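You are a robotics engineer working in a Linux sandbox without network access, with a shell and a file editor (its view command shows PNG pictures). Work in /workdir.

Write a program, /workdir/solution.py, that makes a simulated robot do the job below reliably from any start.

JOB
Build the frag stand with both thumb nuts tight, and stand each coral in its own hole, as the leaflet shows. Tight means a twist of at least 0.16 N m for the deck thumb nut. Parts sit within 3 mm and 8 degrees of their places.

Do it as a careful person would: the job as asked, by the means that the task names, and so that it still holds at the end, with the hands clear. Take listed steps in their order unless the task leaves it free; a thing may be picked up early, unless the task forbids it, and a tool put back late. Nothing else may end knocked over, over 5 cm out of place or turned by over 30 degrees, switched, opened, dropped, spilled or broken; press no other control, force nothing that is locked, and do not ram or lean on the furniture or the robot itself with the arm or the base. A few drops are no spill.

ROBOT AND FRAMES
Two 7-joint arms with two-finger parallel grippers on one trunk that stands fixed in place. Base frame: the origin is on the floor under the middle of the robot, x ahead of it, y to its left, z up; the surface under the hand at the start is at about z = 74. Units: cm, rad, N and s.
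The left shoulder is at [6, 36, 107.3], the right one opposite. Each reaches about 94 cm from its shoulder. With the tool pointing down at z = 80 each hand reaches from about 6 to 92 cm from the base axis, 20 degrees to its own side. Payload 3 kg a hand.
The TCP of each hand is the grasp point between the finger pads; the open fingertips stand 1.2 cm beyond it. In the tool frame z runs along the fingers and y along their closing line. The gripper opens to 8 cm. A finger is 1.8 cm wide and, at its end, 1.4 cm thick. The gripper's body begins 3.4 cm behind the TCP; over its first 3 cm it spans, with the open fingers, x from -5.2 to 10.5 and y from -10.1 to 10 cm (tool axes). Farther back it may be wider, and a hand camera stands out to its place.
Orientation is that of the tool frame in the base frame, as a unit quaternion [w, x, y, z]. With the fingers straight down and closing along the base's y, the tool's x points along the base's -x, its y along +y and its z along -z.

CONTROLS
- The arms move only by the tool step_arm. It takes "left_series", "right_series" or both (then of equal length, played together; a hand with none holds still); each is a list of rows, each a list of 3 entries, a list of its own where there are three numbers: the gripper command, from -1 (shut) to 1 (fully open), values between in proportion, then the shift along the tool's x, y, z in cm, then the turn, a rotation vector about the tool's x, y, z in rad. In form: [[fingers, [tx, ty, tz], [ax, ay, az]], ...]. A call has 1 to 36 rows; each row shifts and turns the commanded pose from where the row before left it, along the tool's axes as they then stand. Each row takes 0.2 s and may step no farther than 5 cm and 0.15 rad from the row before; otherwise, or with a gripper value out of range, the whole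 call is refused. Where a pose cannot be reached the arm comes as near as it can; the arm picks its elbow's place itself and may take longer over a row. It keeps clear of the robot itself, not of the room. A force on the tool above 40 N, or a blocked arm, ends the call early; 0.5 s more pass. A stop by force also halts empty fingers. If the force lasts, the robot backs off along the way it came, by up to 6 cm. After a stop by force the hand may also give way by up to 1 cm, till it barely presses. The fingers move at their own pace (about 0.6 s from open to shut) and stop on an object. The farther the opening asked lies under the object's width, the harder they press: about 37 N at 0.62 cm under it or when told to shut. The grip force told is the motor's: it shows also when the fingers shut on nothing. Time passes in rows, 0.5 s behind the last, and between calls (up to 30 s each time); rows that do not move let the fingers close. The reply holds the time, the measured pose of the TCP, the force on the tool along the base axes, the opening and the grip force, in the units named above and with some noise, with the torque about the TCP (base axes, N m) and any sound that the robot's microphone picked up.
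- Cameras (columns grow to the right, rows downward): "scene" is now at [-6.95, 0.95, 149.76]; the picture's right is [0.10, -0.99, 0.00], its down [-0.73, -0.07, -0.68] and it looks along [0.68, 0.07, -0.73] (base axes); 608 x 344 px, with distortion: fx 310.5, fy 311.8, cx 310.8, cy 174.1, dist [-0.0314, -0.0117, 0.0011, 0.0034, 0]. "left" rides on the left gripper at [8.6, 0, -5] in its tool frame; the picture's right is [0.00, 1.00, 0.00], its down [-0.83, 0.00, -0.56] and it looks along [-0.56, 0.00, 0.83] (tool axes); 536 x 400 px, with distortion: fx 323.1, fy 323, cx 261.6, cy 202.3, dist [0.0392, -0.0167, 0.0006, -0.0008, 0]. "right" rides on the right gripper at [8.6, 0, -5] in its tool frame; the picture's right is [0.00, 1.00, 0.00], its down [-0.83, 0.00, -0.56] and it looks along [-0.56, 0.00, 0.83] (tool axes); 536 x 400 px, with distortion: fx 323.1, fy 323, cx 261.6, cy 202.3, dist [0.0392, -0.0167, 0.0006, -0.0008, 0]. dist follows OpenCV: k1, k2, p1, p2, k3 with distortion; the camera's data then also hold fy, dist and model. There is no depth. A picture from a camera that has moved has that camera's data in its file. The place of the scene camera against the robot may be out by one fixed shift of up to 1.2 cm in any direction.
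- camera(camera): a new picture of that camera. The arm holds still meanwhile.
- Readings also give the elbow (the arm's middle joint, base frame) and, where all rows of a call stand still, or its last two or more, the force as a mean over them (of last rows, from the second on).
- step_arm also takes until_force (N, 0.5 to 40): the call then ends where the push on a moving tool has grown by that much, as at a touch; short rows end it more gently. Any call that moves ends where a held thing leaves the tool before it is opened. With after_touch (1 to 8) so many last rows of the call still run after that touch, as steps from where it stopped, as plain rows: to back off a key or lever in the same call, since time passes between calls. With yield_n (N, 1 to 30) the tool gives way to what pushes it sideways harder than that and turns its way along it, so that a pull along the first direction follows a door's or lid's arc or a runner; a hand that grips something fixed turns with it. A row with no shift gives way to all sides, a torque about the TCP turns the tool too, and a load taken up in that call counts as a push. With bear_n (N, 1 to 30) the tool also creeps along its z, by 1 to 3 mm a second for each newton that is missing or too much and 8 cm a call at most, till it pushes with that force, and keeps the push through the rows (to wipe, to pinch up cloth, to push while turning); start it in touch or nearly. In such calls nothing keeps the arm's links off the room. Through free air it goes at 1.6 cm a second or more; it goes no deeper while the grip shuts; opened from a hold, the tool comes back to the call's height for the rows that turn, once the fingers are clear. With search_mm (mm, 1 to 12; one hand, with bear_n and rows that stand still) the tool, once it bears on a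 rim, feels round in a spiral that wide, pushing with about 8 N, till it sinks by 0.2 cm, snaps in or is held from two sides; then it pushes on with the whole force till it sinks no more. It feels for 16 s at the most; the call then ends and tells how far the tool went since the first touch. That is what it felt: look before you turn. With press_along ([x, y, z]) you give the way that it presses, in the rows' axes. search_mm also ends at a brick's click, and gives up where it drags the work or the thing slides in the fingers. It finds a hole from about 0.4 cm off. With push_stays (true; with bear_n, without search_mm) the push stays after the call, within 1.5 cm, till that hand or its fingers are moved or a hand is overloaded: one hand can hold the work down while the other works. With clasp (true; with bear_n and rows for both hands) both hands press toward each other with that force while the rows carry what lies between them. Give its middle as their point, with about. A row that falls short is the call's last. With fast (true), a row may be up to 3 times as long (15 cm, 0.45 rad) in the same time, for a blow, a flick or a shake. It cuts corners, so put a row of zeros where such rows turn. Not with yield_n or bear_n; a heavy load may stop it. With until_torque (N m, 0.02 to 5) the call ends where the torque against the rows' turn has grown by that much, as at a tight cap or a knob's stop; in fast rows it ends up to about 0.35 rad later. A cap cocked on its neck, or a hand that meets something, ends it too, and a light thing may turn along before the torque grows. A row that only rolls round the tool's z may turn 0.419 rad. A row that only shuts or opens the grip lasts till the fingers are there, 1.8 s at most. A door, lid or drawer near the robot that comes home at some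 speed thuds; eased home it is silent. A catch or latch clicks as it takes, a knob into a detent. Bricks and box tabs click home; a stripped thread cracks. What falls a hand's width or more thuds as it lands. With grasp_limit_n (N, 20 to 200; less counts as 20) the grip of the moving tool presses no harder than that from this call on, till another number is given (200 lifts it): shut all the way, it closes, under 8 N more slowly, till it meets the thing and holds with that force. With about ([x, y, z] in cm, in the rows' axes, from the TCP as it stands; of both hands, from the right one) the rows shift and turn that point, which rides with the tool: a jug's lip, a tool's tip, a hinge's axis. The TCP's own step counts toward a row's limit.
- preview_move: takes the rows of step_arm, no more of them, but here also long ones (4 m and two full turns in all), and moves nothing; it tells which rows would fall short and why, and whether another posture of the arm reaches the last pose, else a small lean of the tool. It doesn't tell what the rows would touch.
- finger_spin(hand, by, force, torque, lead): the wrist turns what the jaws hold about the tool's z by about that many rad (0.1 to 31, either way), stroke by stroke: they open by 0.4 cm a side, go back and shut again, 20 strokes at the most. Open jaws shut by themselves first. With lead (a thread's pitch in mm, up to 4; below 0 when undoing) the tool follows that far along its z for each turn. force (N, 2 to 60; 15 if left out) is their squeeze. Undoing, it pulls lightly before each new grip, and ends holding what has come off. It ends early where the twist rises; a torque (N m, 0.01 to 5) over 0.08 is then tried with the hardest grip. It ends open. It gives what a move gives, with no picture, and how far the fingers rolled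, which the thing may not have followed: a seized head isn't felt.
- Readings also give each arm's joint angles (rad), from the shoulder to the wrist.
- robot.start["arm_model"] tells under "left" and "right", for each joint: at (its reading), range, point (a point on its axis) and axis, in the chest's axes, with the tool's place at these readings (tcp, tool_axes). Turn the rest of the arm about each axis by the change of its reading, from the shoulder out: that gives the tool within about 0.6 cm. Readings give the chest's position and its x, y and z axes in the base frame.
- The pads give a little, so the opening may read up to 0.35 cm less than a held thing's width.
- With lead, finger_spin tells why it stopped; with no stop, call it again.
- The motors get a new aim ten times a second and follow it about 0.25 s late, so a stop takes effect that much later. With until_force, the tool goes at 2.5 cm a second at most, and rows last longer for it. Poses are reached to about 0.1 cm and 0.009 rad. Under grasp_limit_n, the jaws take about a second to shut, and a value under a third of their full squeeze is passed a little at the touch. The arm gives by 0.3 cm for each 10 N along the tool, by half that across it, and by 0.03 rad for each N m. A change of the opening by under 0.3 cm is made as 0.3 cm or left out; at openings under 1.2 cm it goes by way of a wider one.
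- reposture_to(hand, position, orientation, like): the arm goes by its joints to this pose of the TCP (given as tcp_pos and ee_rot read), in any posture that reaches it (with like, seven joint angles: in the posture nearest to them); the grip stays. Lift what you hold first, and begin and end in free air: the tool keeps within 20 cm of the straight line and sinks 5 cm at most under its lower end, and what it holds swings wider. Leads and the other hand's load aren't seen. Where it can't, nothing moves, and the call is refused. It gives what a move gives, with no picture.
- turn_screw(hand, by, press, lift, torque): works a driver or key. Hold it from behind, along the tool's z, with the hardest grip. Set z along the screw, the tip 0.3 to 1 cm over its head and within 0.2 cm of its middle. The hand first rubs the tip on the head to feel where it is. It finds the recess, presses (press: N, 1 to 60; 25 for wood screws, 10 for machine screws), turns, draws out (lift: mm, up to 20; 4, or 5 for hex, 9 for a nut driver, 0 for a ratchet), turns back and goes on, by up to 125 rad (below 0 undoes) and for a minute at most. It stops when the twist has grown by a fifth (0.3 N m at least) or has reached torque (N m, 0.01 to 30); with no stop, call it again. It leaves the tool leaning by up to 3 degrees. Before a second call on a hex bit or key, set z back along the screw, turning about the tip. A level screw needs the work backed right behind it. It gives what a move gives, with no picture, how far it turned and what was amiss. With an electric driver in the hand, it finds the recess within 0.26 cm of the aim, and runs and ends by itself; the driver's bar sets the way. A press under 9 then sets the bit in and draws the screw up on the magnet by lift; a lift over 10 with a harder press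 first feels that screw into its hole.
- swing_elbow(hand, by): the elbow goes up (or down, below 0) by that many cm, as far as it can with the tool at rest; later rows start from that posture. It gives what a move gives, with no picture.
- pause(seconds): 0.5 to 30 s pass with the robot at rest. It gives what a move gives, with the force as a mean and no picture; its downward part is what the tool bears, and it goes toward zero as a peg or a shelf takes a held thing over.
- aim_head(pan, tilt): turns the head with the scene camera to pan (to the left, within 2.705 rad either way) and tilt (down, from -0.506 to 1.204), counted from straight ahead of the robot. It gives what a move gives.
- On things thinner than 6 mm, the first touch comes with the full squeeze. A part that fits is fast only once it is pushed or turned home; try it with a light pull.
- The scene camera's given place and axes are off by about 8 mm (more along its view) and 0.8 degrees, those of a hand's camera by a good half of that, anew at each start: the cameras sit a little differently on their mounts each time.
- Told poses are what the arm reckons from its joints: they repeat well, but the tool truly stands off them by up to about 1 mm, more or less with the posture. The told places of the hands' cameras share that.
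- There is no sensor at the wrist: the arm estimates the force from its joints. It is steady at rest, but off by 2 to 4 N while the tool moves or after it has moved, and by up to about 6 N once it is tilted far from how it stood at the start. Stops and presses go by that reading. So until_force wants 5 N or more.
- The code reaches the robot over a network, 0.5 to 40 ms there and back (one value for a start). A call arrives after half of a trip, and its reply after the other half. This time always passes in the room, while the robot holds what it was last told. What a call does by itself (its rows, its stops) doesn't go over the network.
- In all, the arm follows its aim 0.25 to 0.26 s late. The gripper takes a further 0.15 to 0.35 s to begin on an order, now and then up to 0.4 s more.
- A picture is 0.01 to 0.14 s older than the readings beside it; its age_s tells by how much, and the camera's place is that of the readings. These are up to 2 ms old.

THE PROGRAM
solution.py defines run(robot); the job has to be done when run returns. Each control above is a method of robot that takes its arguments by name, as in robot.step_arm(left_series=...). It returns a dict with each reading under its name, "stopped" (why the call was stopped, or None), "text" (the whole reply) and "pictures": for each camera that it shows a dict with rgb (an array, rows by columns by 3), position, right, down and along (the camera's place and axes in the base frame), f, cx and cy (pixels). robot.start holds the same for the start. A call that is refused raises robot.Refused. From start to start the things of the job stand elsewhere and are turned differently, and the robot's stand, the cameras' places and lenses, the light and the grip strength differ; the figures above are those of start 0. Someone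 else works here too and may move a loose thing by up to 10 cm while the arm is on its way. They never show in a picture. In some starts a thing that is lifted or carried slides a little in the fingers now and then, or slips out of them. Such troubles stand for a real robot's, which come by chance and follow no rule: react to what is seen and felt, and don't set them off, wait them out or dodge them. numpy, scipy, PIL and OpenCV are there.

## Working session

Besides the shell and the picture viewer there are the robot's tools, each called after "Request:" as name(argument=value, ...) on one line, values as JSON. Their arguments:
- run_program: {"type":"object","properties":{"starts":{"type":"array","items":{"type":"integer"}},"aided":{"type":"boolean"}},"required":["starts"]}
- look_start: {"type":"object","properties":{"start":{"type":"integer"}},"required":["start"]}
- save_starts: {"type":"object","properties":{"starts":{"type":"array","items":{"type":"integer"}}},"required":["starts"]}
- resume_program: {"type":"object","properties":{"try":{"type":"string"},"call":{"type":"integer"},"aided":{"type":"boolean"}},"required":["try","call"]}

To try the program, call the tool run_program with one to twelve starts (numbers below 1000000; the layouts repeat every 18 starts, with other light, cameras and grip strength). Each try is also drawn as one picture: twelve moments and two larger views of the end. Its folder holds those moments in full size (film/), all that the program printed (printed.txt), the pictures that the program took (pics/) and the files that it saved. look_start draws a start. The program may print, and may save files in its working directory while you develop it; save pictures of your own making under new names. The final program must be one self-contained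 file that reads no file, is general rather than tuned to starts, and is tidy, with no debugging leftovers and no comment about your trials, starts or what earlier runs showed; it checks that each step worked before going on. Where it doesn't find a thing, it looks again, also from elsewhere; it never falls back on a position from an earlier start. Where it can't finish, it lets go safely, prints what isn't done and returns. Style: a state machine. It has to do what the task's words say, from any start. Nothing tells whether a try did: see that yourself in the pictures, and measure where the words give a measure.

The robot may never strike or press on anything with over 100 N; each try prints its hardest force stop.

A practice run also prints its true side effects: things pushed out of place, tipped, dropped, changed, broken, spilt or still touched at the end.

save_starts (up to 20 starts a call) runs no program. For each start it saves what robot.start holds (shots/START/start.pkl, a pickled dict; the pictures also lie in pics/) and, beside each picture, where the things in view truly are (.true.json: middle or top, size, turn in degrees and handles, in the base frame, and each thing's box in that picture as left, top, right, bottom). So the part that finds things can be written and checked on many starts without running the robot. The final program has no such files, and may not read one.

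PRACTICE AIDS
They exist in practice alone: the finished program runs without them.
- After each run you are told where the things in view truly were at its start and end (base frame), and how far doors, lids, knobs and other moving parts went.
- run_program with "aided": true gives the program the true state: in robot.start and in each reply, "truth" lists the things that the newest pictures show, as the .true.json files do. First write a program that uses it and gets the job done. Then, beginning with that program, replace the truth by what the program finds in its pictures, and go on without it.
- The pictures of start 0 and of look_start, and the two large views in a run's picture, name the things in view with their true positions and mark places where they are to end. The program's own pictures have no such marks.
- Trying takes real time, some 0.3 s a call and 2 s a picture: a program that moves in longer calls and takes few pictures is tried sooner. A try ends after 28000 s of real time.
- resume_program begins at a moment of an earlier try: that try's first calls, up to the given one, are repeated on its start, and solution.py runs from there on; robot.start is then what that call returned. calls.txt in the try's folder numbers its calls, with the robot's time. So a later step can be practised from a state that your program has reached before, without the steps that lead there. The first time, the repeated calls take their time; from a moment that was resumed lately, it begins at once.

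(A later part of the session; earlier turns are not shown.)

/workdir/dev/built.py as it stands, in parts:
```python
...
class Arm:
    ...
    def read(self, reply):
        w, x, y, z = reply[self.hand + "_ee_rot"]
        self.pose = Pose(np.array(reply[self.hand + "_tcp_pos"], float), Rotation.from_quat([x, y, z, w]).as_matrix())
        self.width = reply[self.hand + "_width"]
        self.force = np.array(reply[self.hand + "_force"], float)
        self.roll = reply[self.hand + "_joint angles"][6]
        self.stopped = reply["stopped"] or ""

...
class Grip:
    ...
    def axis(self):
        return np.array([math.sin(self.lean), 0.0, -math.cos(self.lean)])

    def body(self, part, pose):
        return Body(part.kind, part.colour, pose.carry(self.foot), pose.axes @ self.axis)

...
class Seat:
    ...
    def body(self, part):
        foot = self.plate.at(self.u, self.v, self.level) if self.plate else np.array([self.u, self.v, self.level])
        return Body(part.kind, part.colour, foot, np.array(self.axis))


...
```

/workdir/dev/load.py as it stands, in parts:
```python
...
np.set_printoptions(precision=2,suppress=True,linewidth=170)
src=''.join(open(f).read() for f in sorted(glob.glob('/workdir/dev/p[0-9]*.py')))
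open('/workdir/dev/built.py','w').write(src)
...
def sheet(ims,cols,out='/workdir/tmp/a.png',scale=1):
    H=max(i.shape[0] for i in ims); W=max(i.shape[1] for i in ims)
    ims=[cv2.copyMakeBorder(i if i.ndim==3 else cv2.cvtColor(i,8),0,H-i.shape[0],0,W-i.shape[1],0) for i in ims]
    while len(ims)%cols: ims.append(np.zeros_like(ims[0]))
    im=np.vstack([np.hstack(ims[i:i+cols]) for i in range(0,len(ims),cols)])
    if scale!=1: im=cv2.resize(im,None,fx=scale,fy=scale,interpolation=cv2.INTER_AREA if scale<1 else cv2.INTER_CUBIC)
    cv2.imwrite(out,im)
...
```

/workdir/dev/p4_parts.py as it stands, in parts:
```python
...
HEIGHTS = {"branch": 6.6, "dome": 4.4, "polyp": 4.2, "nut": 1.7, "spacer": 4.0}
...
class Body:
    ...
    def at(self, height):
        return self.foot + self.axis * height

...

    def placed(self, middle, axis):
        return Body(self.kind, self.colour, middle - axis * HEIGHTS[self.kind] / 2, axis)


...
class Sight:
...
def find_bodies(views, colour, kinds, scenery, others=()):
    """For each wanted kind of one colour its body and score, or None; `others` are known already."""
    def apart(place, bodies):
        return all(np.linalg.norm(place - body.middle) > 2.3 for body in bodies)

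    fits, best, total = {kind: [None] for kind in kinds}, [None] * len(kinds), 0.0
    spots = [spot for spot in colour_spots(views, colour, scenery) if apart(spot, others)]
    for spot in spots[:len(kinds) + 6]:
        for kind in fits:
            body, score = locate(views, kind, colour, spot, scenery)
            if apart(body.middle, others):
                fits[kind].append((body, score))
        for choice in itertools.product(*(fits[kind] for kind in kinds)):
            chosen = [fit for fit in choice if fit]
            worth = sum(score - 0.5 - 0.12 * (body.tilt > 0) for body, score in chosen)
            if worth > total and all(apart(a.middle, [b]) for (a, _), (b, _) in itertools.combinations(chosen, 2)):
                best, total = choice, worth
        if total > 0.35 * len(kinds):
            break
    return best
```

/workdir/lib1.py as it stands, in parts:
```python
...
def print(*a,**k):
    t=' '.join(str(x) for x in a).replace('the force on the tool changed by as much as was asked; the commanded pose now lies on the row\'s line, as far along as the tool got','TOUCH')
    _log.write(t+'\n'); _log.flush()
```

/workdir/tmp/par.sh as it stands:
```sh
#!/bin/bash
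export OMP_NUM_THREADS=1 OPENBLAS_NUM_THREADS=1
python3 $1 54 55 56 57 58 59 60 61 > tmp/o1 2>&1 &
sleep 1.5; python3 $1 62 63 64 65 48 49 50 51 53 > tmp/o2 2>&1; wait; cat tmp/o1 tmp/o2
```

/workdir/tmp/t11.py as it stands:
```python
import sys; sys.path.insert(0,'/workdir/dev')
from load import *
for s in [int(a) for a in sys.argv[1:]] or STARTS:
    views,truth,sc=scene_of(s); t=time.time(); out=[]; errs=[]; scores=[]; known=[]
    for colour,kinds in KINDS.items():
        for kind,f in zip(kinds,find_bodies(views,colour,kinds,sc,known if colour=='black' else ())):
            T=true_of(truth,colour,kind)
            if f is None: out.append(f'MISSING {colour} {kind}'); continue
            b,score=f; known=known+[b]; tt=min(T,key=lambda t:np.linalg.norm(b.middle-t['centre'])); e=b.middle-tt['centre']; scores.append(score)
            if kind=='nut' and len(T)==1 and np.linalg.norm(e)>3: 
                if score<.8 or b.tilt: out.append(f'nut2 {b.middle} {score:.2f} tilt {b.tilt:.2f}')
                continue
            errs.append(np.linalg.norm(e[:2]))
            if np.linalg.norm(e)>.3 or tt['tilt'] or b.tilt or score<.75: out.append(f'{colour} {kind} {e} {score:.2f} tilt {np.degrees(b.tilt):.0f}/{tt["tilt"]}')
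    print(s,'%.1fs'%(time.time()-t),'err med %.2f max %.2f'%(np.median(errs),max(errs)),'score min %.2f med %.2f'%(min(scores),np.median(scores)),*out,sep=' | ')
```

View /workdir/tmp/a.png

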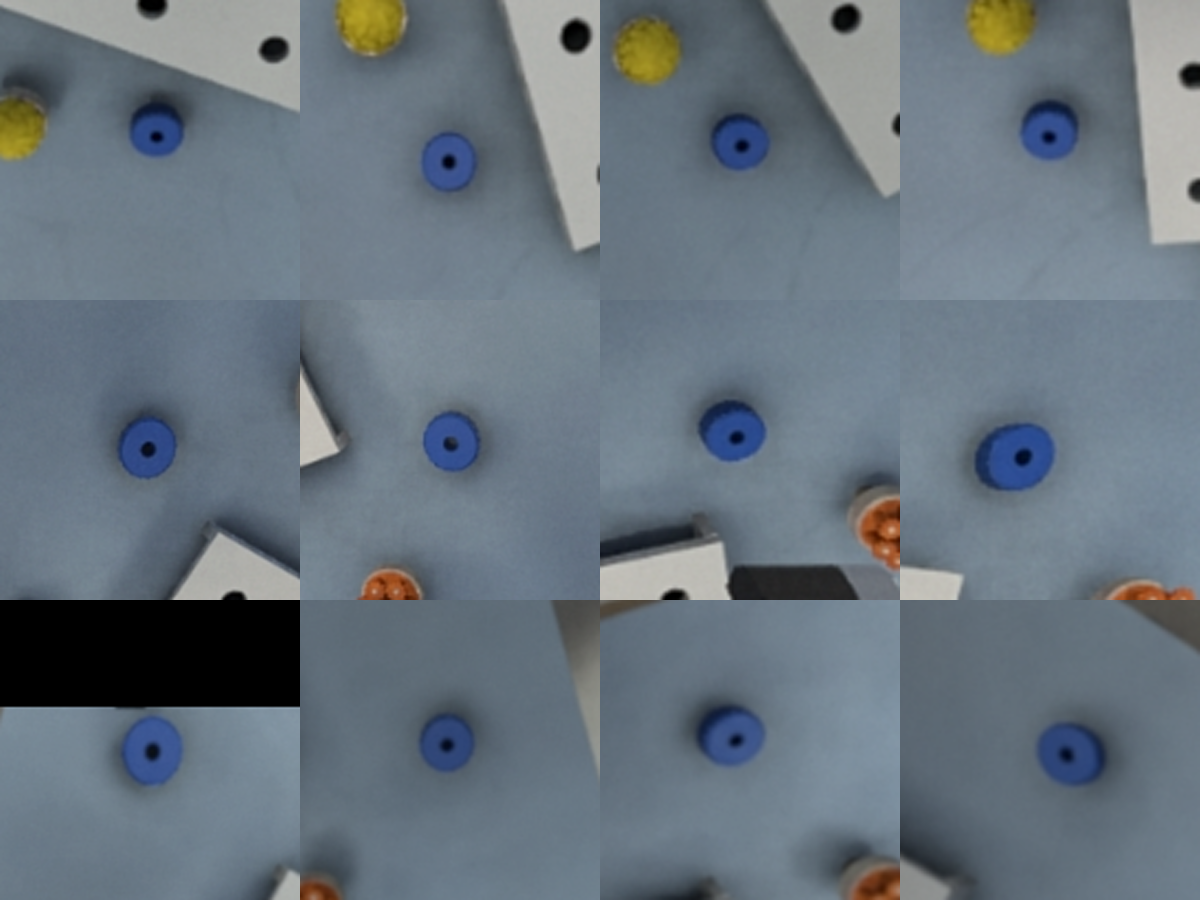

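```bash
cd /workdir && python3 - <<'EOF'
import re
p='dev/p4_parts.py'; s=open(p).read()
s=s.replace('''    def placed(self, middle, axis):''','''    def gap(self, points):
        """The least distance of some points from its axis."""
        return np.linalg.norm(self.spine()[:, None] - points, axis=-1).min()

    def spine(self):
        return np.linspace(self.foot, self.at(HEIGHTS[self.kind]), 7)

    def placed(self, middle, axis):''')
s=s.replace('''    def apart(place, bodies):
        return all(np.linalg.norm(place - body.middle) > 2.3 for body in bodies)
''','''    def apart(points, bodies):
        return all(body.gap(points) > 1.3 for body in bodies)
''')
s=s.replace("if apart(body.middle, others):","if apart(body.spine()[1:-1], others):").replace("all(apart(a.middle, [b])","all(apart(a.spine(), [b])")
open(p,'w').write(s)
EOF
rm -f tmp/world*.pkl; tmp/par.sh tmp/t11.py; for d in runs/*; do echo $d $(ls $d/pics | wc -l) $(ls $d | tr '\n' ' '); done | head -50
```

```text
54 | 4.2s | err med 0.09 max 0.18 | score min 0.87 med 0.92
55 | 4.0s | err med 0.06 max 0.16 | score min 0.88 med 0.92
56 | 4.0s | err med 0.13 max 0.21 | score min 0.86 med 0.93
57 | 3.9s | err med 0.07 max 0.10 | score min 0.77 med 0.92
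58 | 4.1s | err med 0.06 max 0.19 | score min 0.87 med 0.92
59 | 4.0s | err med 0.09 max 0.18 | score min 0.88 med 0.91
60 | 4.1s | err med 0.09 max 0.28 | score min 0.85 med 0.91
61 | 4.1s | err med 0.07 max 0.15 | score min 0.89 med 0.92
62 | 4.4s | err med 0.09 max 0.19 | score min 0.89 med 0.92 | red dome [-0.01 -0.19  0.06] 0.95 tilt 108/109
63 | 4.4s | err med 0.07 max 0.13 | score min 0.78 med 0.91 | nut2 [79.53 -3.94 74.85] 0.78 tilt 0.00
64 | 4.2s | err med 0.06 max 0.16 | score min 0.88 med 0.92 | purple polyp [ 0.   -0.01  0.12] 0.92 tilt 75/68
65 | 3.9s | err med 0.15 max 0.24 | score min 0.85 med 0.92
48 | 2.9s | err med 0.11 max 0.25 | score min 0.82 med 0.92 | purple branch [ 0.12 -0.04 -0.04] 0.91 tilt 94/91 | purple polyp [ 0.04 -0.08 -0.06] 0.97 tilt 155/151
49 | 2.6s | err med 0.08 max 0.37 | score min 0.73 med 0.93 | green polyp [0.32 0.17 0.  ] 0.87 tilt 0/0 | black spacer [0.04 0.04 0.  ] 0.73 tilt 0/0
50 | 2.6s | err med 0.08 max 0.24 | score min 0.85 med 0.93 | pink branch [-0.08 -0.1  -0.1 ] 0.85 tilt 114/107
51 | 3.3s | err med 0.10 max 21.73 | score min 0.71 med 0.90 | yellow dome [ 0.04 -0.06  0.15] 0.86 tilt 125/116 | blue branch [-0.07  0.08  0.06] 0.91 tilt 99/99 | black spacer [-10.62 -18.96   0.  ] 0.71 tilt 0/0
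53 | 3.2s | err med 0.05 max 68.35 | score min 0.78 med 0.91 | orange polyp [0.01 0.04 0.03] 0.91 tilt 97/96 | yellow dome [ 0.02 -0.05 -0.  ] 0.93 tilt 112/109 | black spacer [ 26.32 -63.08   0.  ] 0.78 tilt 0/0
runs/002_start1 6 pics
runs/004_start0 8 calls.txt film film.png pics printed.txt shot001.pkl solution.py
runs/005_start0 30 calls.txt film film.png pics printed.txt shot001.pkl shot002.pkl shot003.pkl shot004.pkl shot005.pkl shot006.pkl shot007.pkl shot008.pkl shot009.pkl shot010.pkl shot011.pkl shot012.pkl solution.py
runs/006_start0 20 calls.txt film film.png pics printed.txt shot001.pkl shot002.pkl shot003.pkl shot004.pkl shot005.pkl shot006.pkl shot007.pkl solution.py
runs/007_start0 76 calls.txt film film.png pics printed.txt shot001.pkl shot002.pkl shot003.pkl shot004.pkl shot005.pkl shot006.pkl shot007.pkl shot008.pkl shot009.pkl shot010.pkl shot011.pkl shot012.pkl shot013.pkl shot014.pkl shot015.pkl shot016.pkl shot017.pkl shot018.pkl shot019.pkl shot020.pkl shot021.pkl shot022.pkl shot023.pkl shot024.pkl shot025.pkl shot026.pkl shot027.pkl shot028.pkl shot029.pkl shot030.pkl shot031.pkl shot032.pkl shot033.pkl shot034.pkl shot035.pkl solution.py
runs/008_start0 36 calls.txt film film.png pics printed.txt solution.py
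runs/009_start0 34 calls.txt film film.png log.txt pics printed.txt solution.py
runs/010_start0 66 calls.txt film film.png log.txt pics printed.txt solution.py
runs/011_start37 28 calls.txt data.pkl film film.png log.txt pics printed.txt solution.py
runs/011_start38 28 calls.txt data.pkl film film.png log.txt pics printed.txt solution.py
runs/011_start39 28 calls.txt data.pkl film film.png log.txt pics printed.txt solution.py
runs/011_start43 28 calls.txt data.pkl film film.png log.txt pics printed.txt solution.py
runs/011_start44 34 calls.txt data.pkl film film.png log.txt pics printed.txt solution.py
runs/011_start45 28 calls.txt data.pkl film film.png log.txt pics printed.txt solution.py
runs/011_start46 34 calls.txt data.pkl film film.png log.txt pics printed.txt solution.py
runs/011_start48 40 calls.txt data.pkl film film.png log.txt pics printed.txt solution.py
runs/011_start49 28 calls.txt data.pkl film film.png log.txt pics printed.txt solution.py
runs/011_start50 34 calls.txt data.pkl film film.png log.txt pics printed.txt solution.py
runs/011_start51 40 calls.txt data.pkl film film.png log.txt pics printed.txt solution.py
runs/011_start53 40 calls.txt data.pkl film film.png log.txt pics printed.txt solution.py
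runs/012_start0 48 calls.txt film film.png log.txt pics printed.txt solution.py
runs/013_start0 68 calls.txt film film.png log.txt pics printed.txt solution.py
runs/014_start0 64 calls.txt film film.png log.txt pics printed.txt solution.py
runs/015_start0 14 calls.txt film film.png log.txt pics printed.txt solution.py
runs/016_start54 38 calls.txt data.pkl film film.png pics printed.txt solution.py
runs/016_start55 38 calls.txt data.pkl film film.png pics printed.txt solution.py
runs/016_start56 38 calls.txt data.pkl film film.png pics printed.txt solution.py
runs/016_start57 38 calls.txt data.pkl film film.png pics printed.txt solution.py
runs/016_start58 38 calls.txt data.pkl film film.png pics printed.txt solution.py
runs/016_start59 38 calls.txt data.pkl film film.png pics printed.txt solution.py
runs/016_start60 38 calls.txt data.pkl film film.png pics printed.txt solution.py
runs/016_start61 38 calls.txt data.pkl film film.png pics printed.txt solution.py
runs/016_start62 38 calls.txt data.pkl film film.png pics printed.txt solution.py
runs/016_start63 38 calls.txt data.pkl film film.png pics printed.txt solution.py
runs/016_start64 38 calls.txt data.pkl film film.png pics printed.txt solution.py
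runs/016_start65 38 calls.txt data.pkl film film.png pics printed.txt solution.py
runs/017_start0 20 calls.txt film film.png pics printed.txt solution.py
runs/018_start1 32 calls.txt film film.png pics printed.txt solution.py
runs/019_start1 0 calls.txt film film.png printed.txt solution.py
runs/020_start0 28 calls.txt film film.png pics printed.txt solution.pyls: cannot access 'runs/019_start1/pics': No such file or directory
```

```bash
cd /workdir && cat > tmp/t15.py <<'EOF'
import sys,glob,cv2; sys.path.insert(0,'/workdir/dev')
from load import *
F=sorted(f for r in ('010','012') for f in glob.glob(f'runs/{r}_start0/pics/*.png') if 'scene' not in f and '000' not in f)
ims=[]
for f in F[:48]:
    im=cv2.imread(f)[0:260,130:400]; cv2.putText(im,f[5:8]+f.split('/')[-1][:5],(3,250),0,.5,(0,0,255)); ims.append(im)
sheet(ims,8,scale=.8)
EOF
python3 tmp/t15.py
```

```text
(no output)
```

View /workdir/tmp/a.png

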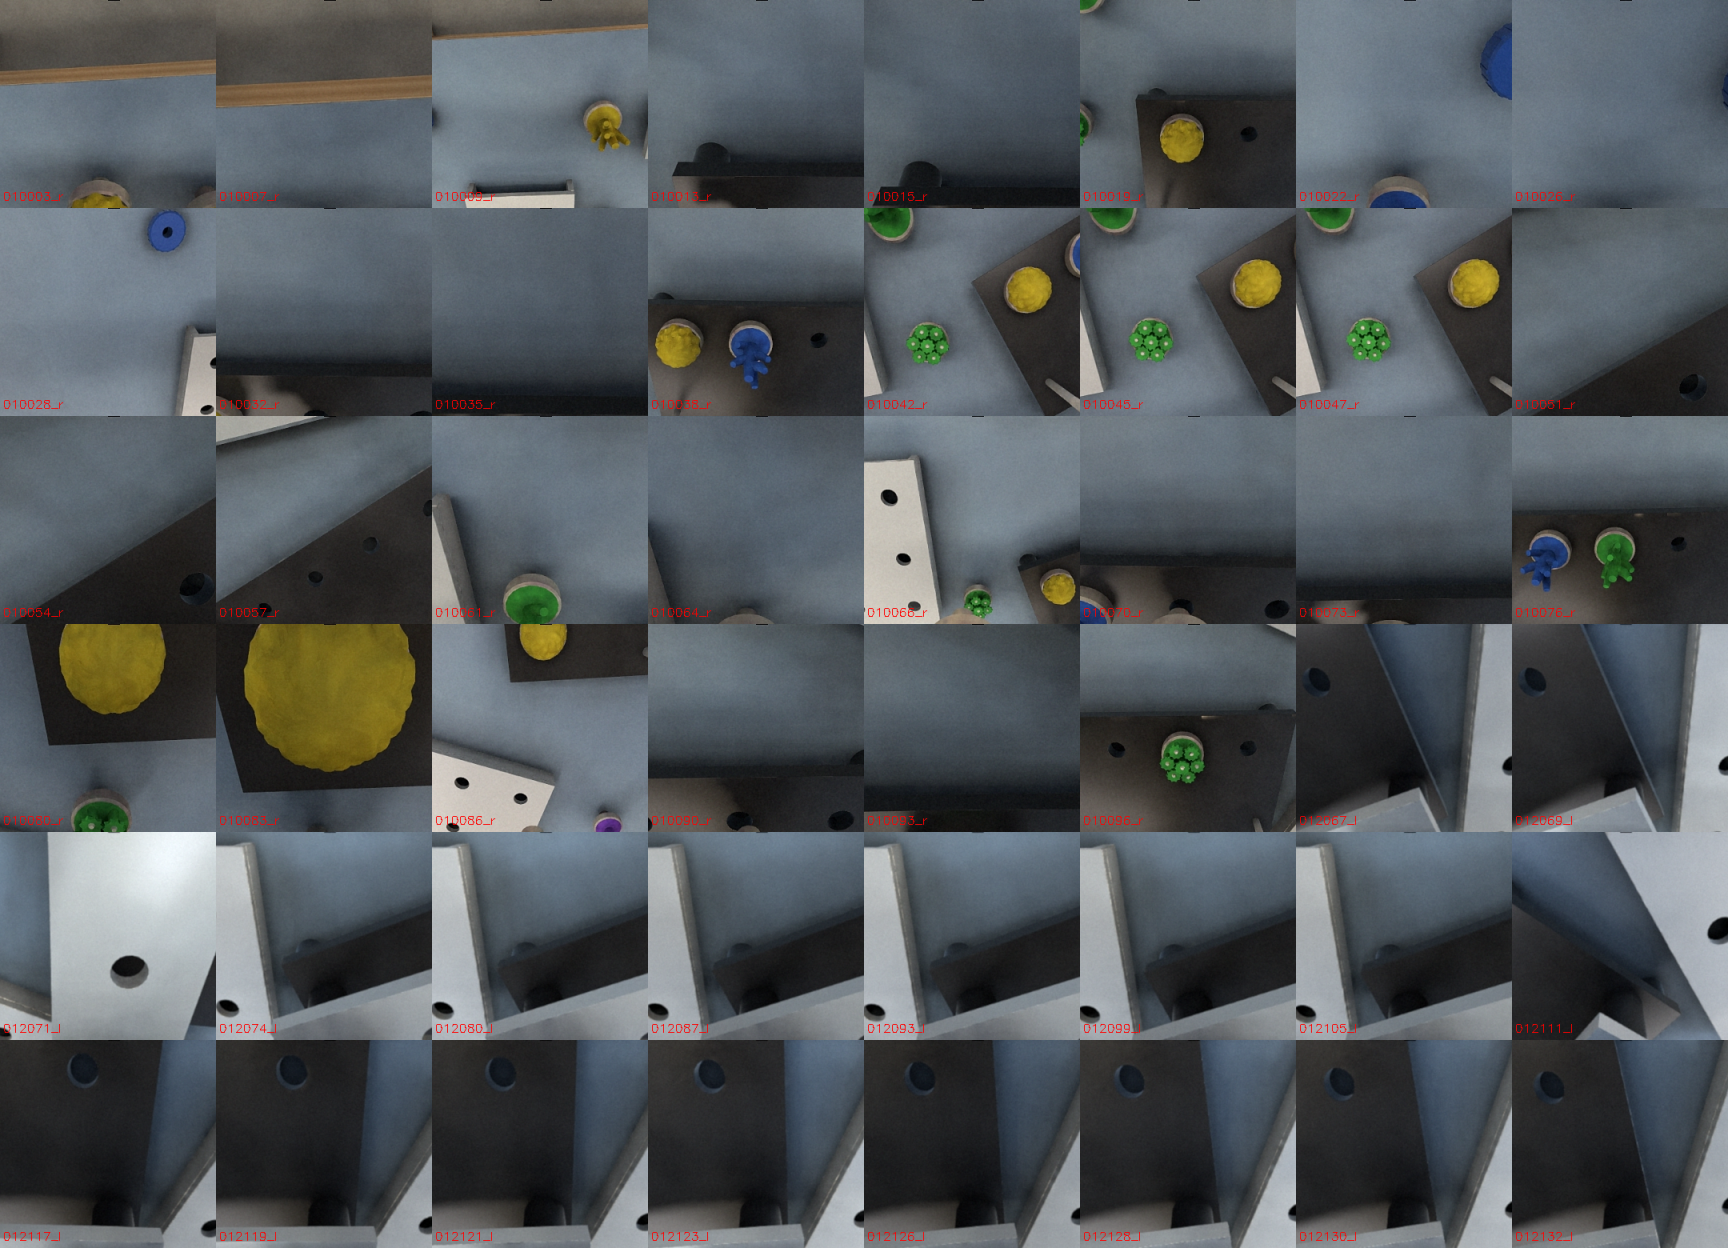

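```bash
cd /workdir && cat > tmp/t15.py <<'EOF'
import sys,glob,cv2; sys.path.insert(0,'/workdir/dev')
from load import *
ims=[]
for n in (7,13,15,26,32,35,64,66,70,73,86,90):
    im=cv2.imread(f'runs/010_start0/pics/{n:03d}_right.png')[200:400,140:385]; ims.append(im)
sheet(ims,4,scale=1.6)
EOF
python3 tmp/t15.py
```

```text
(no output)
```

View /workdir/tmp/a.png

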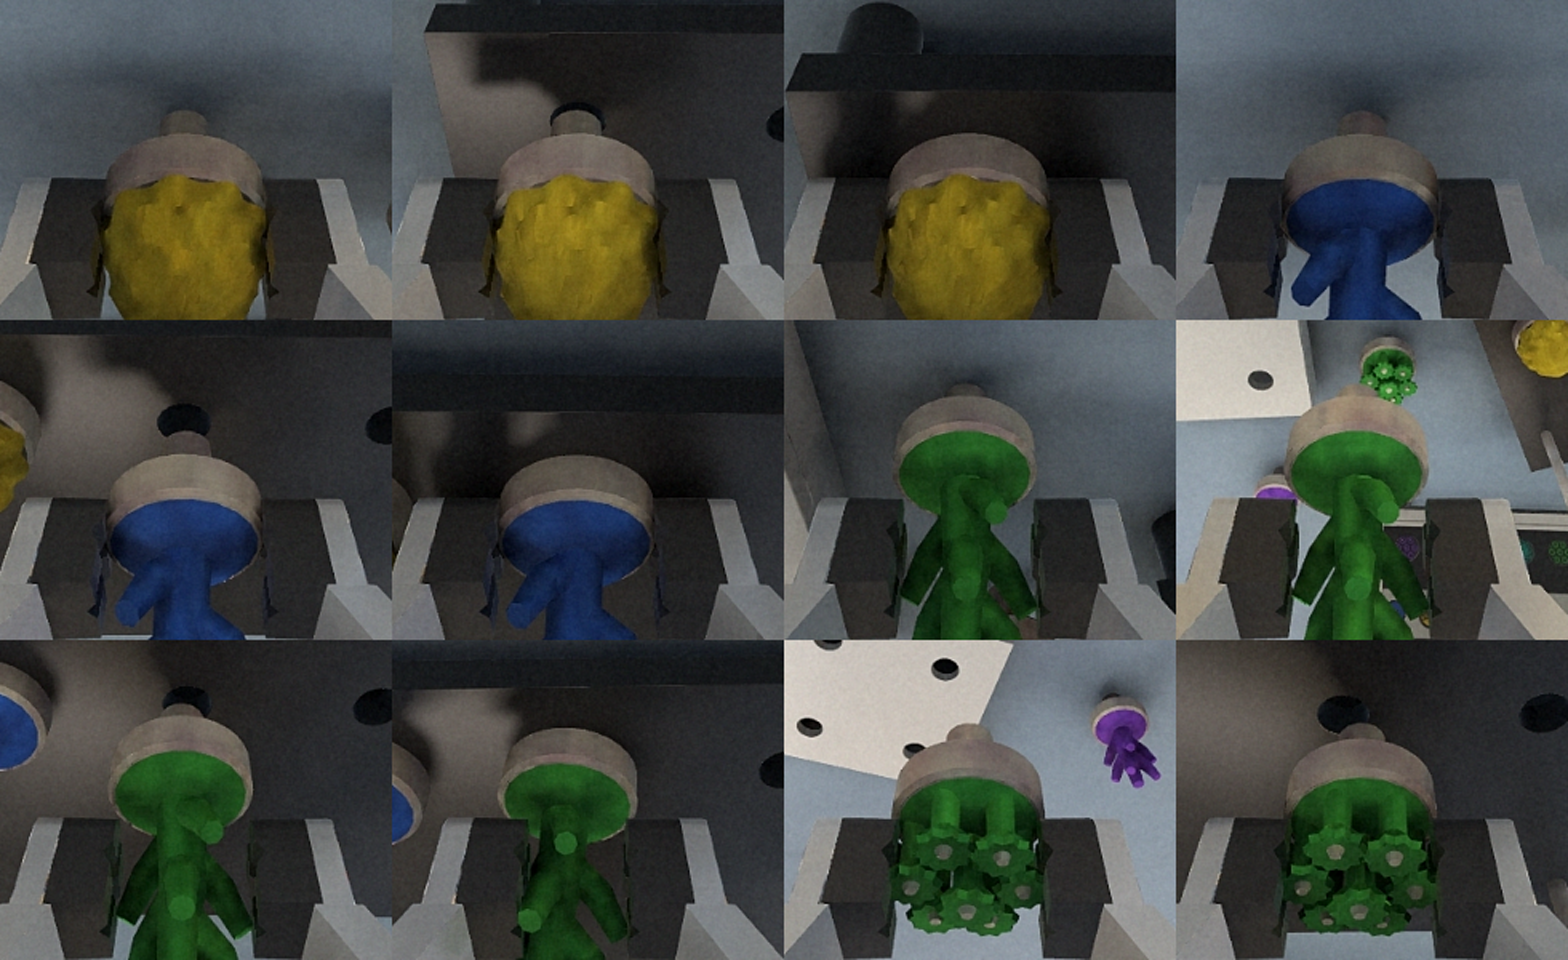

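```bash
cd /workdir && cat lib1.py exp7.py exp8.py exp9.py exp10.py; tail -c 2500 runs/015_start0/printed.txt; echo; tail -c 3500 runs/014_start0/printed.txt
```

```text
class Arm:
    def __init__(s,robot,h):
        s.r=robot; s.h=h; s.g=1; s.take(robot.start); s.goal=(s.p.copy(),s.R.copy())
    def take(s,r):
        s.last=r; s.p=np.array(r[s.h+'_tcp_pos'],float); s.R=q2R(r[s.h+'_ee_rot']); s.f=np.array(r[s.h+'_force']); s.w=r[s.h+'_width']
    def sync(s): s.goal=(s.p.copy(),s.R.copy())
    def log(s,tag):
        r=s.last; e=s.p-s.goal[0]; a=Rot.from_matrix(s.R@s.goal[1].T).as_rotvec()
        extra=[l for l in r['text'].split('\n') if not l.startswith(('left','right','chest','head','time','stopped'))]
        print(f"{tag:14s} t{r['time_s']:.1f} p{s.p.tolist()} e{np.round(e,2).tolist()} a{np.round(a*1000).astype(int).tolist()} f{s.f.tolist()} tq{r[s.h+'_ft_torque']} w{s.w} ff{r[s.h+'_finger_force']}",r['stopped'] or '',extra or '')
    def rows(s,p,R,step,turn):
        p0,R0=s.goal
        rv=Rot.from_matrix(R0.T@R).as_rotvec()
        n=max(1,math.ceil(np.linalg.norm(p-p0)/step),math.ceil(np.linalg.norm(rv)/turn))
        out=[];Rc=R0
        for i in range(n):
            out.append([s.g,[float(v) for v in Rc.T@(p-p0)/n],[float(v) for v in rv/n]])
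            Rc=Rc@Rot.from_rotvec(rv/n).as_matrix()
        s.goal=(p.copy(),R.copy())
        return out
    def go(s,p,R=None,w=None,step=4.,turn=.14,tag='go',hold=0,**kw):
        if w is not None: s.g=w/4-1
        rows=s.rows(np.array(p,float),s.goal[1] if R is None else R,step,turn)+[[s.g,[0,0,0],[0,0,0]]]*hold
        for i in range(0,len(rows),36):
            s.take(s.r.step_arm(**{s.h+'_series':rows[i:i+36]},**kw))
        if tag: s.log(tag)
        if s.last['stopped'] or np.linalg.norm(s.p-s.goal[0])>.5: s.sync()
        return s.last
    def grip(s,w,**kw):
        s.g=w/4-1
        s.take(s.r.step_arm(**{s.h+'_series':[[s.g,[0,0,0],[0,0,0]]]},**kw)); s.log('grip')
    def trim(s,p,R=None,tol=.04,n=4):
        p=np.array(p,float)
        for i in range(n):
            e=p-s.p
            if np.linalg.norm(e[:2])<tol and (R is None or Rot.from_matrix(R@s.R.T).magnitude()<.003): break
            s.go(s.goal[0]+e*.7,None if R is None else Rot.from_rotvec(Rot.from_matrix(R@s.R.T).as_rotvec()*.7).as_matrix()@s.goal[1],tag=None)
        s.log(f'trim{i}')
    def shot(s,name=None):
        r=s.r.camera(camera=s.h); return r
def truth(r,name):
    t=r['truth']; t=t['things'] if isinstance(t,dict) else t
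    return [(x['centre'],x['yaw'],x['tilt']) for x in t if name in x['name']]
BA=math.radians(-66.263); BO=np.array([68.629,6.727,0]); BU=np.array([math.cos(BA),math.sin(BA),0]); BV=np.array([-BU[1],BU[0],0])
def bp(u,v,z): return BO+BU*u+BV*v+[0,0,z]
import builtins
_log=open('log.txt','w')
def print(*a,**k):
    t=' '.join(str(x) for x in a).replace('the force on the tool changed by as much as was asked; the commanded pose now lies on the row\'s line, as far along as the tool got','TOUCH')
    _log.write(t+'\n'); _log.flush()
def run(robot):
    A={h:Arm(robot,h) for h in ('left','right')}
    data=[]
    def both(T):
        rows={}
        n=max(len(Arm.rows(type('x',(),{'goal':A[h].goal,'g':1})(),np.array(p,float),R,4.8,.145)) for h,(p,R) in T.items())
        for h,(p,R) in T.items():
            a=A[h]; p=np.array(p,float)
            rows[h+'_series']=a.rows(p,R,np.linalg.norm(p-a.goal[0])/n*1.0001+1e-9,Rot.from_matrix(R@a.goal[1].T).magnitude()/n*1.0001+1e-9)
        r=robot.step_arm(**rows)
        for h in A:
            A[h].take(r)
            if h in T: A[h].log(h)
            if np.linalg.norm(A[h].p-A[h].goal[0])>.5: A[h].sync()
    def shot(c,tag=''):
        r=robot.camera(camera=c); data.append(dict(cam=c,tag=tag,pic=r['pictures'][c],truth=r.get('truth'),readings={k:v for k,v in A['left'].last.items() if k not in('pictures','truth')})); return r
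    for k,(p,yaw,pitch) in enumerate([((46,42,104),0,-.15),((60,44,100),-1.2,-.15),((72,30,100),-.1,-.3),((60,22,98),1.0,-.1),((46,18,100),0,0.05)]):
        both({'left':(p,down(yaw,pitch)),'right':((p[0],-p[1],p[2]),down(-yaw,pitch))})
        shot('left','s'); shot('right','s')
        if k==0: T=shot('scene')['truth']
    T=T['things'] if isinstance(T,dict) else T
    both({'left':((48,40,102),down()),'right':((48,-40,102),down())})
    for t in T:
        if t['tilt']>10:
            h='left' if t['centre'][1]>0 else 'right'; s=1 if h=='left' else -1
            for yaw in (-1.2,0,1.2):
                both({h:viewpose(t['centre'],19,yaw,-.1)}); shot(h,t['name'])
            both({h:((48,40*s,102),down())})
    pickle.dump(data,open('data.pkl','wb'))
def run(robot):
    a=Arm(robot,'left'); b=Arm(robot,'right'); a.g=-1
    def st():
        r=a.shot(); print('   ',truth(r,'base'),truth(r,'nut'))
    def roll(ang,lead=.1,rate=.41,**kw):
        n=math.ceil(abs(ang)/rate); rows=[[a.g,[0,0,lead*ang/2/math.pi/n],[0,0,ang/n]]]*n
        a.take(robot.step_arm(left_series=rows,**kw)); a.sync(); a.log('roll'); print('   q7',a.last['left_joint angles'][6])
    a.log('start')
    a.go(a.p+[0,0,-1.2],step=.2,until_force=5,tag='touch'); st()
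    a.go(a.goal[0],hold=3,bear_n=3,tag='bear'); a.sync(); st()
    roll(-2.1,0,bear_n=3); st()
    for i in range(5):
        roll(5.2,until_torque=.2); st()
        a.grip(3.2); roll(-5.2,0); a.grip(0)
    for i in range(3):
        roll(5.2,rate=.2,until_torque=.15); st()
        if a.last['stopped']: break
        a.grip(3.2); roll(-5.2,0); a.grip(0)
    a.grip(3.2); roll(-1,0); a.take(robot.pause(seconds=.6)); a.log('zero'); a.grip(0)
    for i in range(9):
        roll(.04,0); st()
    a.grip(3.2); st()
    b.go(bp(9,-1,86),down(),w=0); b.go(bp(9,-1,78.6),step=1.5); b.go(b.goal[0],hold=4,bear_n=20,push_stays=True,tag='hold')
    for t in (.3,.45,.7,1.0):
        a.take(robot.finger_spin(hand='left',by=1.5,lead=1.0,torque=t)); a.log('spin %g'%t); st()
N0=[99]
def run(robot):
    a=Arm(robot,'left'); a.g=-0.2
    def st():
        r=a.shot(); print('   ',truth(r,'base'),truth(r,'nut'))
    def roll(ang,lead=.1,rate=.41,tag='roll',**kw):
        n=math.ceil(abs(ang)/rate); rows=[[a.g,[0,0,lead*ang/2/math.pi/n],[0,0,ang/n]]]*n
        a.take(robot.step_arm(left_series=rows,**kw))
        if tag or len(a.last["text"].split("\n"))>N0[0]: a.log(tag or "x")
        N0[0]=min(N0[0],len(a.last["text"].split("\n")))
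    def mean(n=4):
        T=[];F=[]
        for i in range(n):
            a.take(robot.pause(seconds=.5)); T.append(a.last['left_ft_torque']); F.append(a.last['left_force'])
        print('   q7',a.last['left_joint angles'][6],'Tz',[t[2] for t in T],'F',np.mean(F,0).round(1), a.last['text'].count('sound') and a.last['text'])
    a.go(a.p+[0,0,.5]); roll(-1.8,0); mean(); a.grip(0); mean()
    roll(3.0); st(); mean()
    for i in range(26):
        roll(.05,0,tag=None); mean(2); st()
    a.grip(3.2); mean(); st(); a.grip(0)
    for i in range(4):
        roll(-.03,0,tag=None); mean(3); st()
def run(robot):
    a=Arm(robot,'left'); a.g=-0.2
    def st():
        r=a.shot(); print('   ',truth(r,'base'),truth(r,'nut')[:1])
    a.go(a.p+[0,0,.55])
    for t,by,f in ((.25,5,15),(.25,1.5,15),(.25,1.5,15),(.3,1.5,15),(.35,1.5,15),(.45,1.5,15),(.6,1.5,15)):
        a.take(robot.finger_spin(hand='left',by=by,lead=1.0,torque=t,force=f)); a.log('spin %g'%t); st()
```

```bash
cd /workdir && cat runs/009_start0/log.txt | cut -c1-420 | head -70; python3 - <<'EOF'
import pickle
d=pickle.load(open('/workdir/runs/016_start62/data.pkl','rb'))
for t in d[3]['truth'][:8]: print(t)
EOF
```

```text
go             t3.5 p[46.46, -1.04, 77.28] e[-0.04, -0.04, -0.02] a[0, 2, 0] f[1.5, -0.5, -1.6] tq[0.06, 0.04, 0.02] w3.62 ff0.1  
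grip           t4.6 p[46.46, -1.04, 77.29] e[-0.04, -0.04, -0.01] a[0, 2, 0] f[1.5, -0.5, -1.7] tq[0.06, 0.05, 0.02] w2.17 ff37.0  
go             t9.2 p[77.34, -4.17, 86.36] e[0.07, 0.05, 0.06] a[0, 2, 0] f[-0.8, -0.6, 0.5] tq[0.14, 0.0, -0.02] w2.17 ff36.3  
search         t17.4 p[77.23, -4.34, 80.3] e[-0.04, -0.12, -6.0] a[-2, -2, 0] f[0.1, -2.1, 0.3] tq[0.26, 0.01, -0.01] w2.17 ff36.6 stopped in row 4 (right hand): it sank and bears again, or is held from two sides; the commanded pose is now the measured one ['the right tool went since the first touch: [-0.07, -0.15, -5.6]']
grip           t18.3 p[77.23, -4.33, 80.3] e[0.0, 0.01, 0.0] a[0, 0, 0] f[0.2, -1.9, -0.2] tq[0.26, -0.01, 0.0] w3.36 ff0.1  
[([68.7, 6.7, 78.3], -66.0, 0)] [([55.2, 42.7, 76.0], -155.0, 0), ([77.2, -4.4, 79.0], 99.0, 0)]
go             t25.6 p[55.23, 42.69, 77.31] e[0.03, -0.01, 0.01] a[0, 0, 2] f[1.4, 0.2, 1.2] tq[0.0, 0.24, 0.12] w3.62 ff0.0  
grip           t26.7 p[55.23, 42.69, 77.3] e[0.03, -0.01, 0.0] a[0, 0, 2] f[1.0, -0.2, 0.2] tq[0.05, 0.2, 0.11] w2.17 ff36.7  
go             t31.1 p[66.36, 20.5, 86.33] e[-0.04, 0.01, 0.03] a[0, 0, 2] f[-1.8, 0.1, 1.1] tq[-0.06, -0.09, 0.01] w2.17 ff37.2  
search         t37.7 p[66.4, 20.41, 80.32] e[0.0, -0.08, -5.98] a[0, -2, 0] f[-2.4, -0.3, 1.9] tq[0.01, -0.19, 0.06] w2.17 ff37.4 stopped in row 4 (left hand): it sank and bears again, or is held from two sides; the commanded pose is now the measured one ['the left tool went since the first touch: [0.0, -0.04, -5.48]']
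grip           t38.8 p[66.4, 20.41, 80.31] e[0.0, 0.0, -0.01] a[0, 0, 0] f[-2.4, -0.2, 1.9] tq[0.0, -0.18, 0.06] w3.39 ff0.1  
[([68.7, 6.7, 78.3], -66.0, 0)] [([66.3, 20.4, 79.0], -155.0, 0), ([77.2, -4.3, 79.0], 99.0, 0)]
go             t45.8 p[51.56, 2.17, 87.91] e[0.08, 0.0, -0.09] a[3, 6, -3] f[0.2, 2.1, -0.1] tq[-0.18, 0.0, -0.03] w6.96 ff0.2  
go             t47.9 p[51.52, 2.15, 76.46] e[0.04, -0.02, -0.04] a[3, 3, -3] f[2.0, -1.6, 0.2] tq[0.21, 0.24, -0.08] w6.96 ff0.1  
trim3          t50.9 p[51.51, 2.17, 76.42] e[0.04, -0.06, -0.11] a[0, -1, 0] f[1.2, -0.4, -2.3] tq[0.12, 0.17, -0.01] w6.96 ff0.1  
grip           t52.5 p[51.52, 2.24, 76.41] e[0.05, 0.01, -0.12] a[0, -1, 0] f[0.8, -0.9, -1.2] tq[0.18, 0.09, -0.03] w4.99 ff36.9  
go             t53.9 p[51.49, 2.15, 89.96] e[0.01, -0.02, -0.04] a[-2, 0, 0] f[0.9, -0.8, -2.3] tq[0.13, 0.0, 0.1] w4.99 ff36.3  
go             t55.9 p[71.84, 8.06, 89.83] e[0.01, -0.08, -0.17] a[2, -1, -3] f[0.2, -1.2, -1.9] tq[0.16, -0.06, -0.16] w4.99 ff37.2  
go             t57.5 p[71.83, 8.1, 83.67] e[-0.0, -0.04, -0.13] a[3, -2, -3] f[1.0, -1.0, -4.1] tq[0.19, 0.01, -0.03] w4.99 ff37.0  
trim3          t60.5 p[71.85, 8.12, 83.84] e[0.03, -0.03, -0.06] a[5, 3, -5] f[1.5, -2.5, -3.4] tq[0.31, 0.09, -0.06] w4.99 ff37.2  
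[([68.7, 6.7, 78.3], -66.0, 0)] [([71.9, 8.0, 83.6], -66.0, 0)]
search         t65.0 p[71.73, 8.17, 81.58] e[-0.09, 0.02, -2.32] a[1, 8, 0] f[0.4, -2.1, 0.2] tq[0.32, 0.12, -0.01] w4.99 ff37.0 stopped in row 4 (right hand): it sank and bears again, or is held from two sides; the commanded pose is now the measured one ['the right tool went since the first touch: [-0.11, 0.02, -1.68]']
[([68.7, 6.7, 78.3], -66.0, 0)] [([71.8, 8.0, 81.4], -66.0, 0)]
grip           t66.0 p[71.73, 8.17, 81.58] e[0.0, 0.0, 0.0] a[0, 0, 0] f[0.8, -1.7, -0.7] tq[0.28, 0.09, -0.02] w6.5 ff0.1  
go             t67.1 p[71.72, 8.14, 91.52] e[-0.01, -0.03, -0.06] a[1, 2, -3] f[2.3, -1.2, -3.0] tq[0.22, 0.22, -0.09] w6.5 ff0.0  
[([68.7, 6.7, 78.3], -66.0, 0)] [([71.8, 8.0, 81.4], -66.0, 0)]
go             t75.7 p[78.32, 44.81, 75.4] e[-0.08, 0.01, -0.1] a[-3, 1, 1] f[-0.1, 0.2, 0.5] tq[-0.02, 0.08, 0.07] w3.77 ff0.1  
grip           t76.9 p[78.33, 44.81, 75.42] e[-0.07, 0.01, -0.08] a[-2, -1, 1] f[0.4, 0.8, -0.7] tq[-0.09, 0.11, 0.06] w2.35 ff37.1  
go             t81.9 p[66.38, 20.43, 84.36] e[-0.02, -0.06, -0.14] a[0, -2, -4] f[-1.6, -0.1, 0.9] tq[0.02, -0.08, 0.03] w2.35 ff36.8  
search         t96.4 p[66.61, 21.37, 83.79] e[0.21, 0.88, -0.71] a[2, 2, -48] f[-6.6, 4.9, 7.9] tq[-0.1, -0.04, -0.09] w2.32 ff37.1  ['the left tool went since the first touch: [0.24, 0.87, -0.03]']
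[([68.7, 7.7, 78.3], -68.0, 0)] [([66.6, 21.4, 83.2], -39.0, 0)]
spin           t161.3 p[66.38, 21.3, 83.48] e[-0.23, -0.07, -0.31] a[1, -8, 2263] f[-0.7, 0.0, 0.9] tq[0.05, -0.1, 0.0] w3.74 ff0.1  ['fingers rolled: 19.722', 'strokes: 7']
, tilt: [0.099, 0.822]
fingers rolled: 19.722
strokes: 7
[([68.6, 7.6, 78.3], -67.0, 0)] [([66.4, 21.3, 82.9], -89.0, 0)]
spin           t224.1 p[66.17, 21.38, 83.28] e[-0.21, 0.08, -0.2] a[-13, -9, -3] f[-1.9, -1.8, 1.9] tq[0.21, -0.17, 0.0] w3.74 ff0.1  ['fingers rolled: 15.708', 'strokes: 6']
, tilt: [0.099, 0.822]
fingers rolled: 15.708
strokes: 6
[([68.5, 7.8, 78.3], -67.0, 0)] [([66.2, 21.5, 82.7], 91.0, 0)]
spin           t259.9 p[66.05, 21.4, 83.24] e[-0.12, 0.02, -0.04] a[-3, 9, 1707] f[-0.9, 0.7, 1.1] tq[-0.13, -0.05, -0.02] w3.68 ff0.0 the twist at the wrist rose to the torque asked for ['fingers rolled: 2.356', 'strokes: 4']
, tilt: [0.099, 0.822]
fingers rolled: 2.356
strokes: 4
stopped: the twist at the wrist rose to the torque asked for
[([68.4, 7.7, 78.3], -66.0, 0)] [([66.1, 21.4, 82.6], -56.0, 0)]
go             t261.1 p[65.95, 21.4, 93.22] e[-0.1, 0.0, -0.02] a[-2, -1, 0] f[-1.7, 0.3, -1.1] tq[-0.04, -0.1, 0.02] w4.0 ff0.1  
[([68.4, 7.7, 78.3], -66.0, 0)] [([66.1, 21.4, 82.6], -56.0, 0)]
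{'name': 'frag stand base', 'centre': [66.1, -1.8, 78.3], 'size': [30.0, 12.4, 8.7], 'yaw': -89.0, 'tilt': 0, 'foot_top_z': [74.0, 82.7]}
{'name': 'upper deck', 'centre': [54.3, -5.1, 76.2], 'size': [30.0, 5.0, 0.8], 'yaw': -86.0, 'tilt': 0, 'foot_top_z': [75.8, 76.6]}
{'name': 'deck spacer', 'centre': [46.7, 15.8, 76.0], 'size': [2.2, 2.1, 4.0], 'yaw': -143.0, 'tilt': 0, 'foot_top_z': [74.0, 78.0]}
{'name': 'deck spacer', 'centre': [55.8, -41.9, 76.0], 'size': [2.2, 2.1, 4.0], 'yaw': -100.0, 'tilt': 0, 'foot_top_z': [74.0, 78.0]}
{'name': 'purple branch coral', 'centre': [46.3, -22.0, 77.3], 'size': [3.0, 3.0, 6.5], 'yaw': 120.0, 'tilt': 0, 'foot_top_z': [74.0, 80.5]}
{'name': 'green branch coral', 'centre': [53.1, -31.0, 77.3], 'size': [3.1, 3.0, 6.5], 'yaw': 167.0, 'tilt': 0, 'foot_top_z': [74.0, 80.5]}
{'name': 'pink branch coral', 'centre': [53.3, 29.5, 77.3], 'size': [3.0, 3.0, 6.6], 'yaw': 47.0, 'tilt': 0, 'foot_top_z': [74.0, 80.6]}
{'name': 'blue branch coral', 'centre': [77.5, -14.5, 77.3], 'size': [3.1, 3.0, 6.5], 'yaw': -173.0, 'tilt': 0, 'foot_top_z': [74.0, 80.5]}
```

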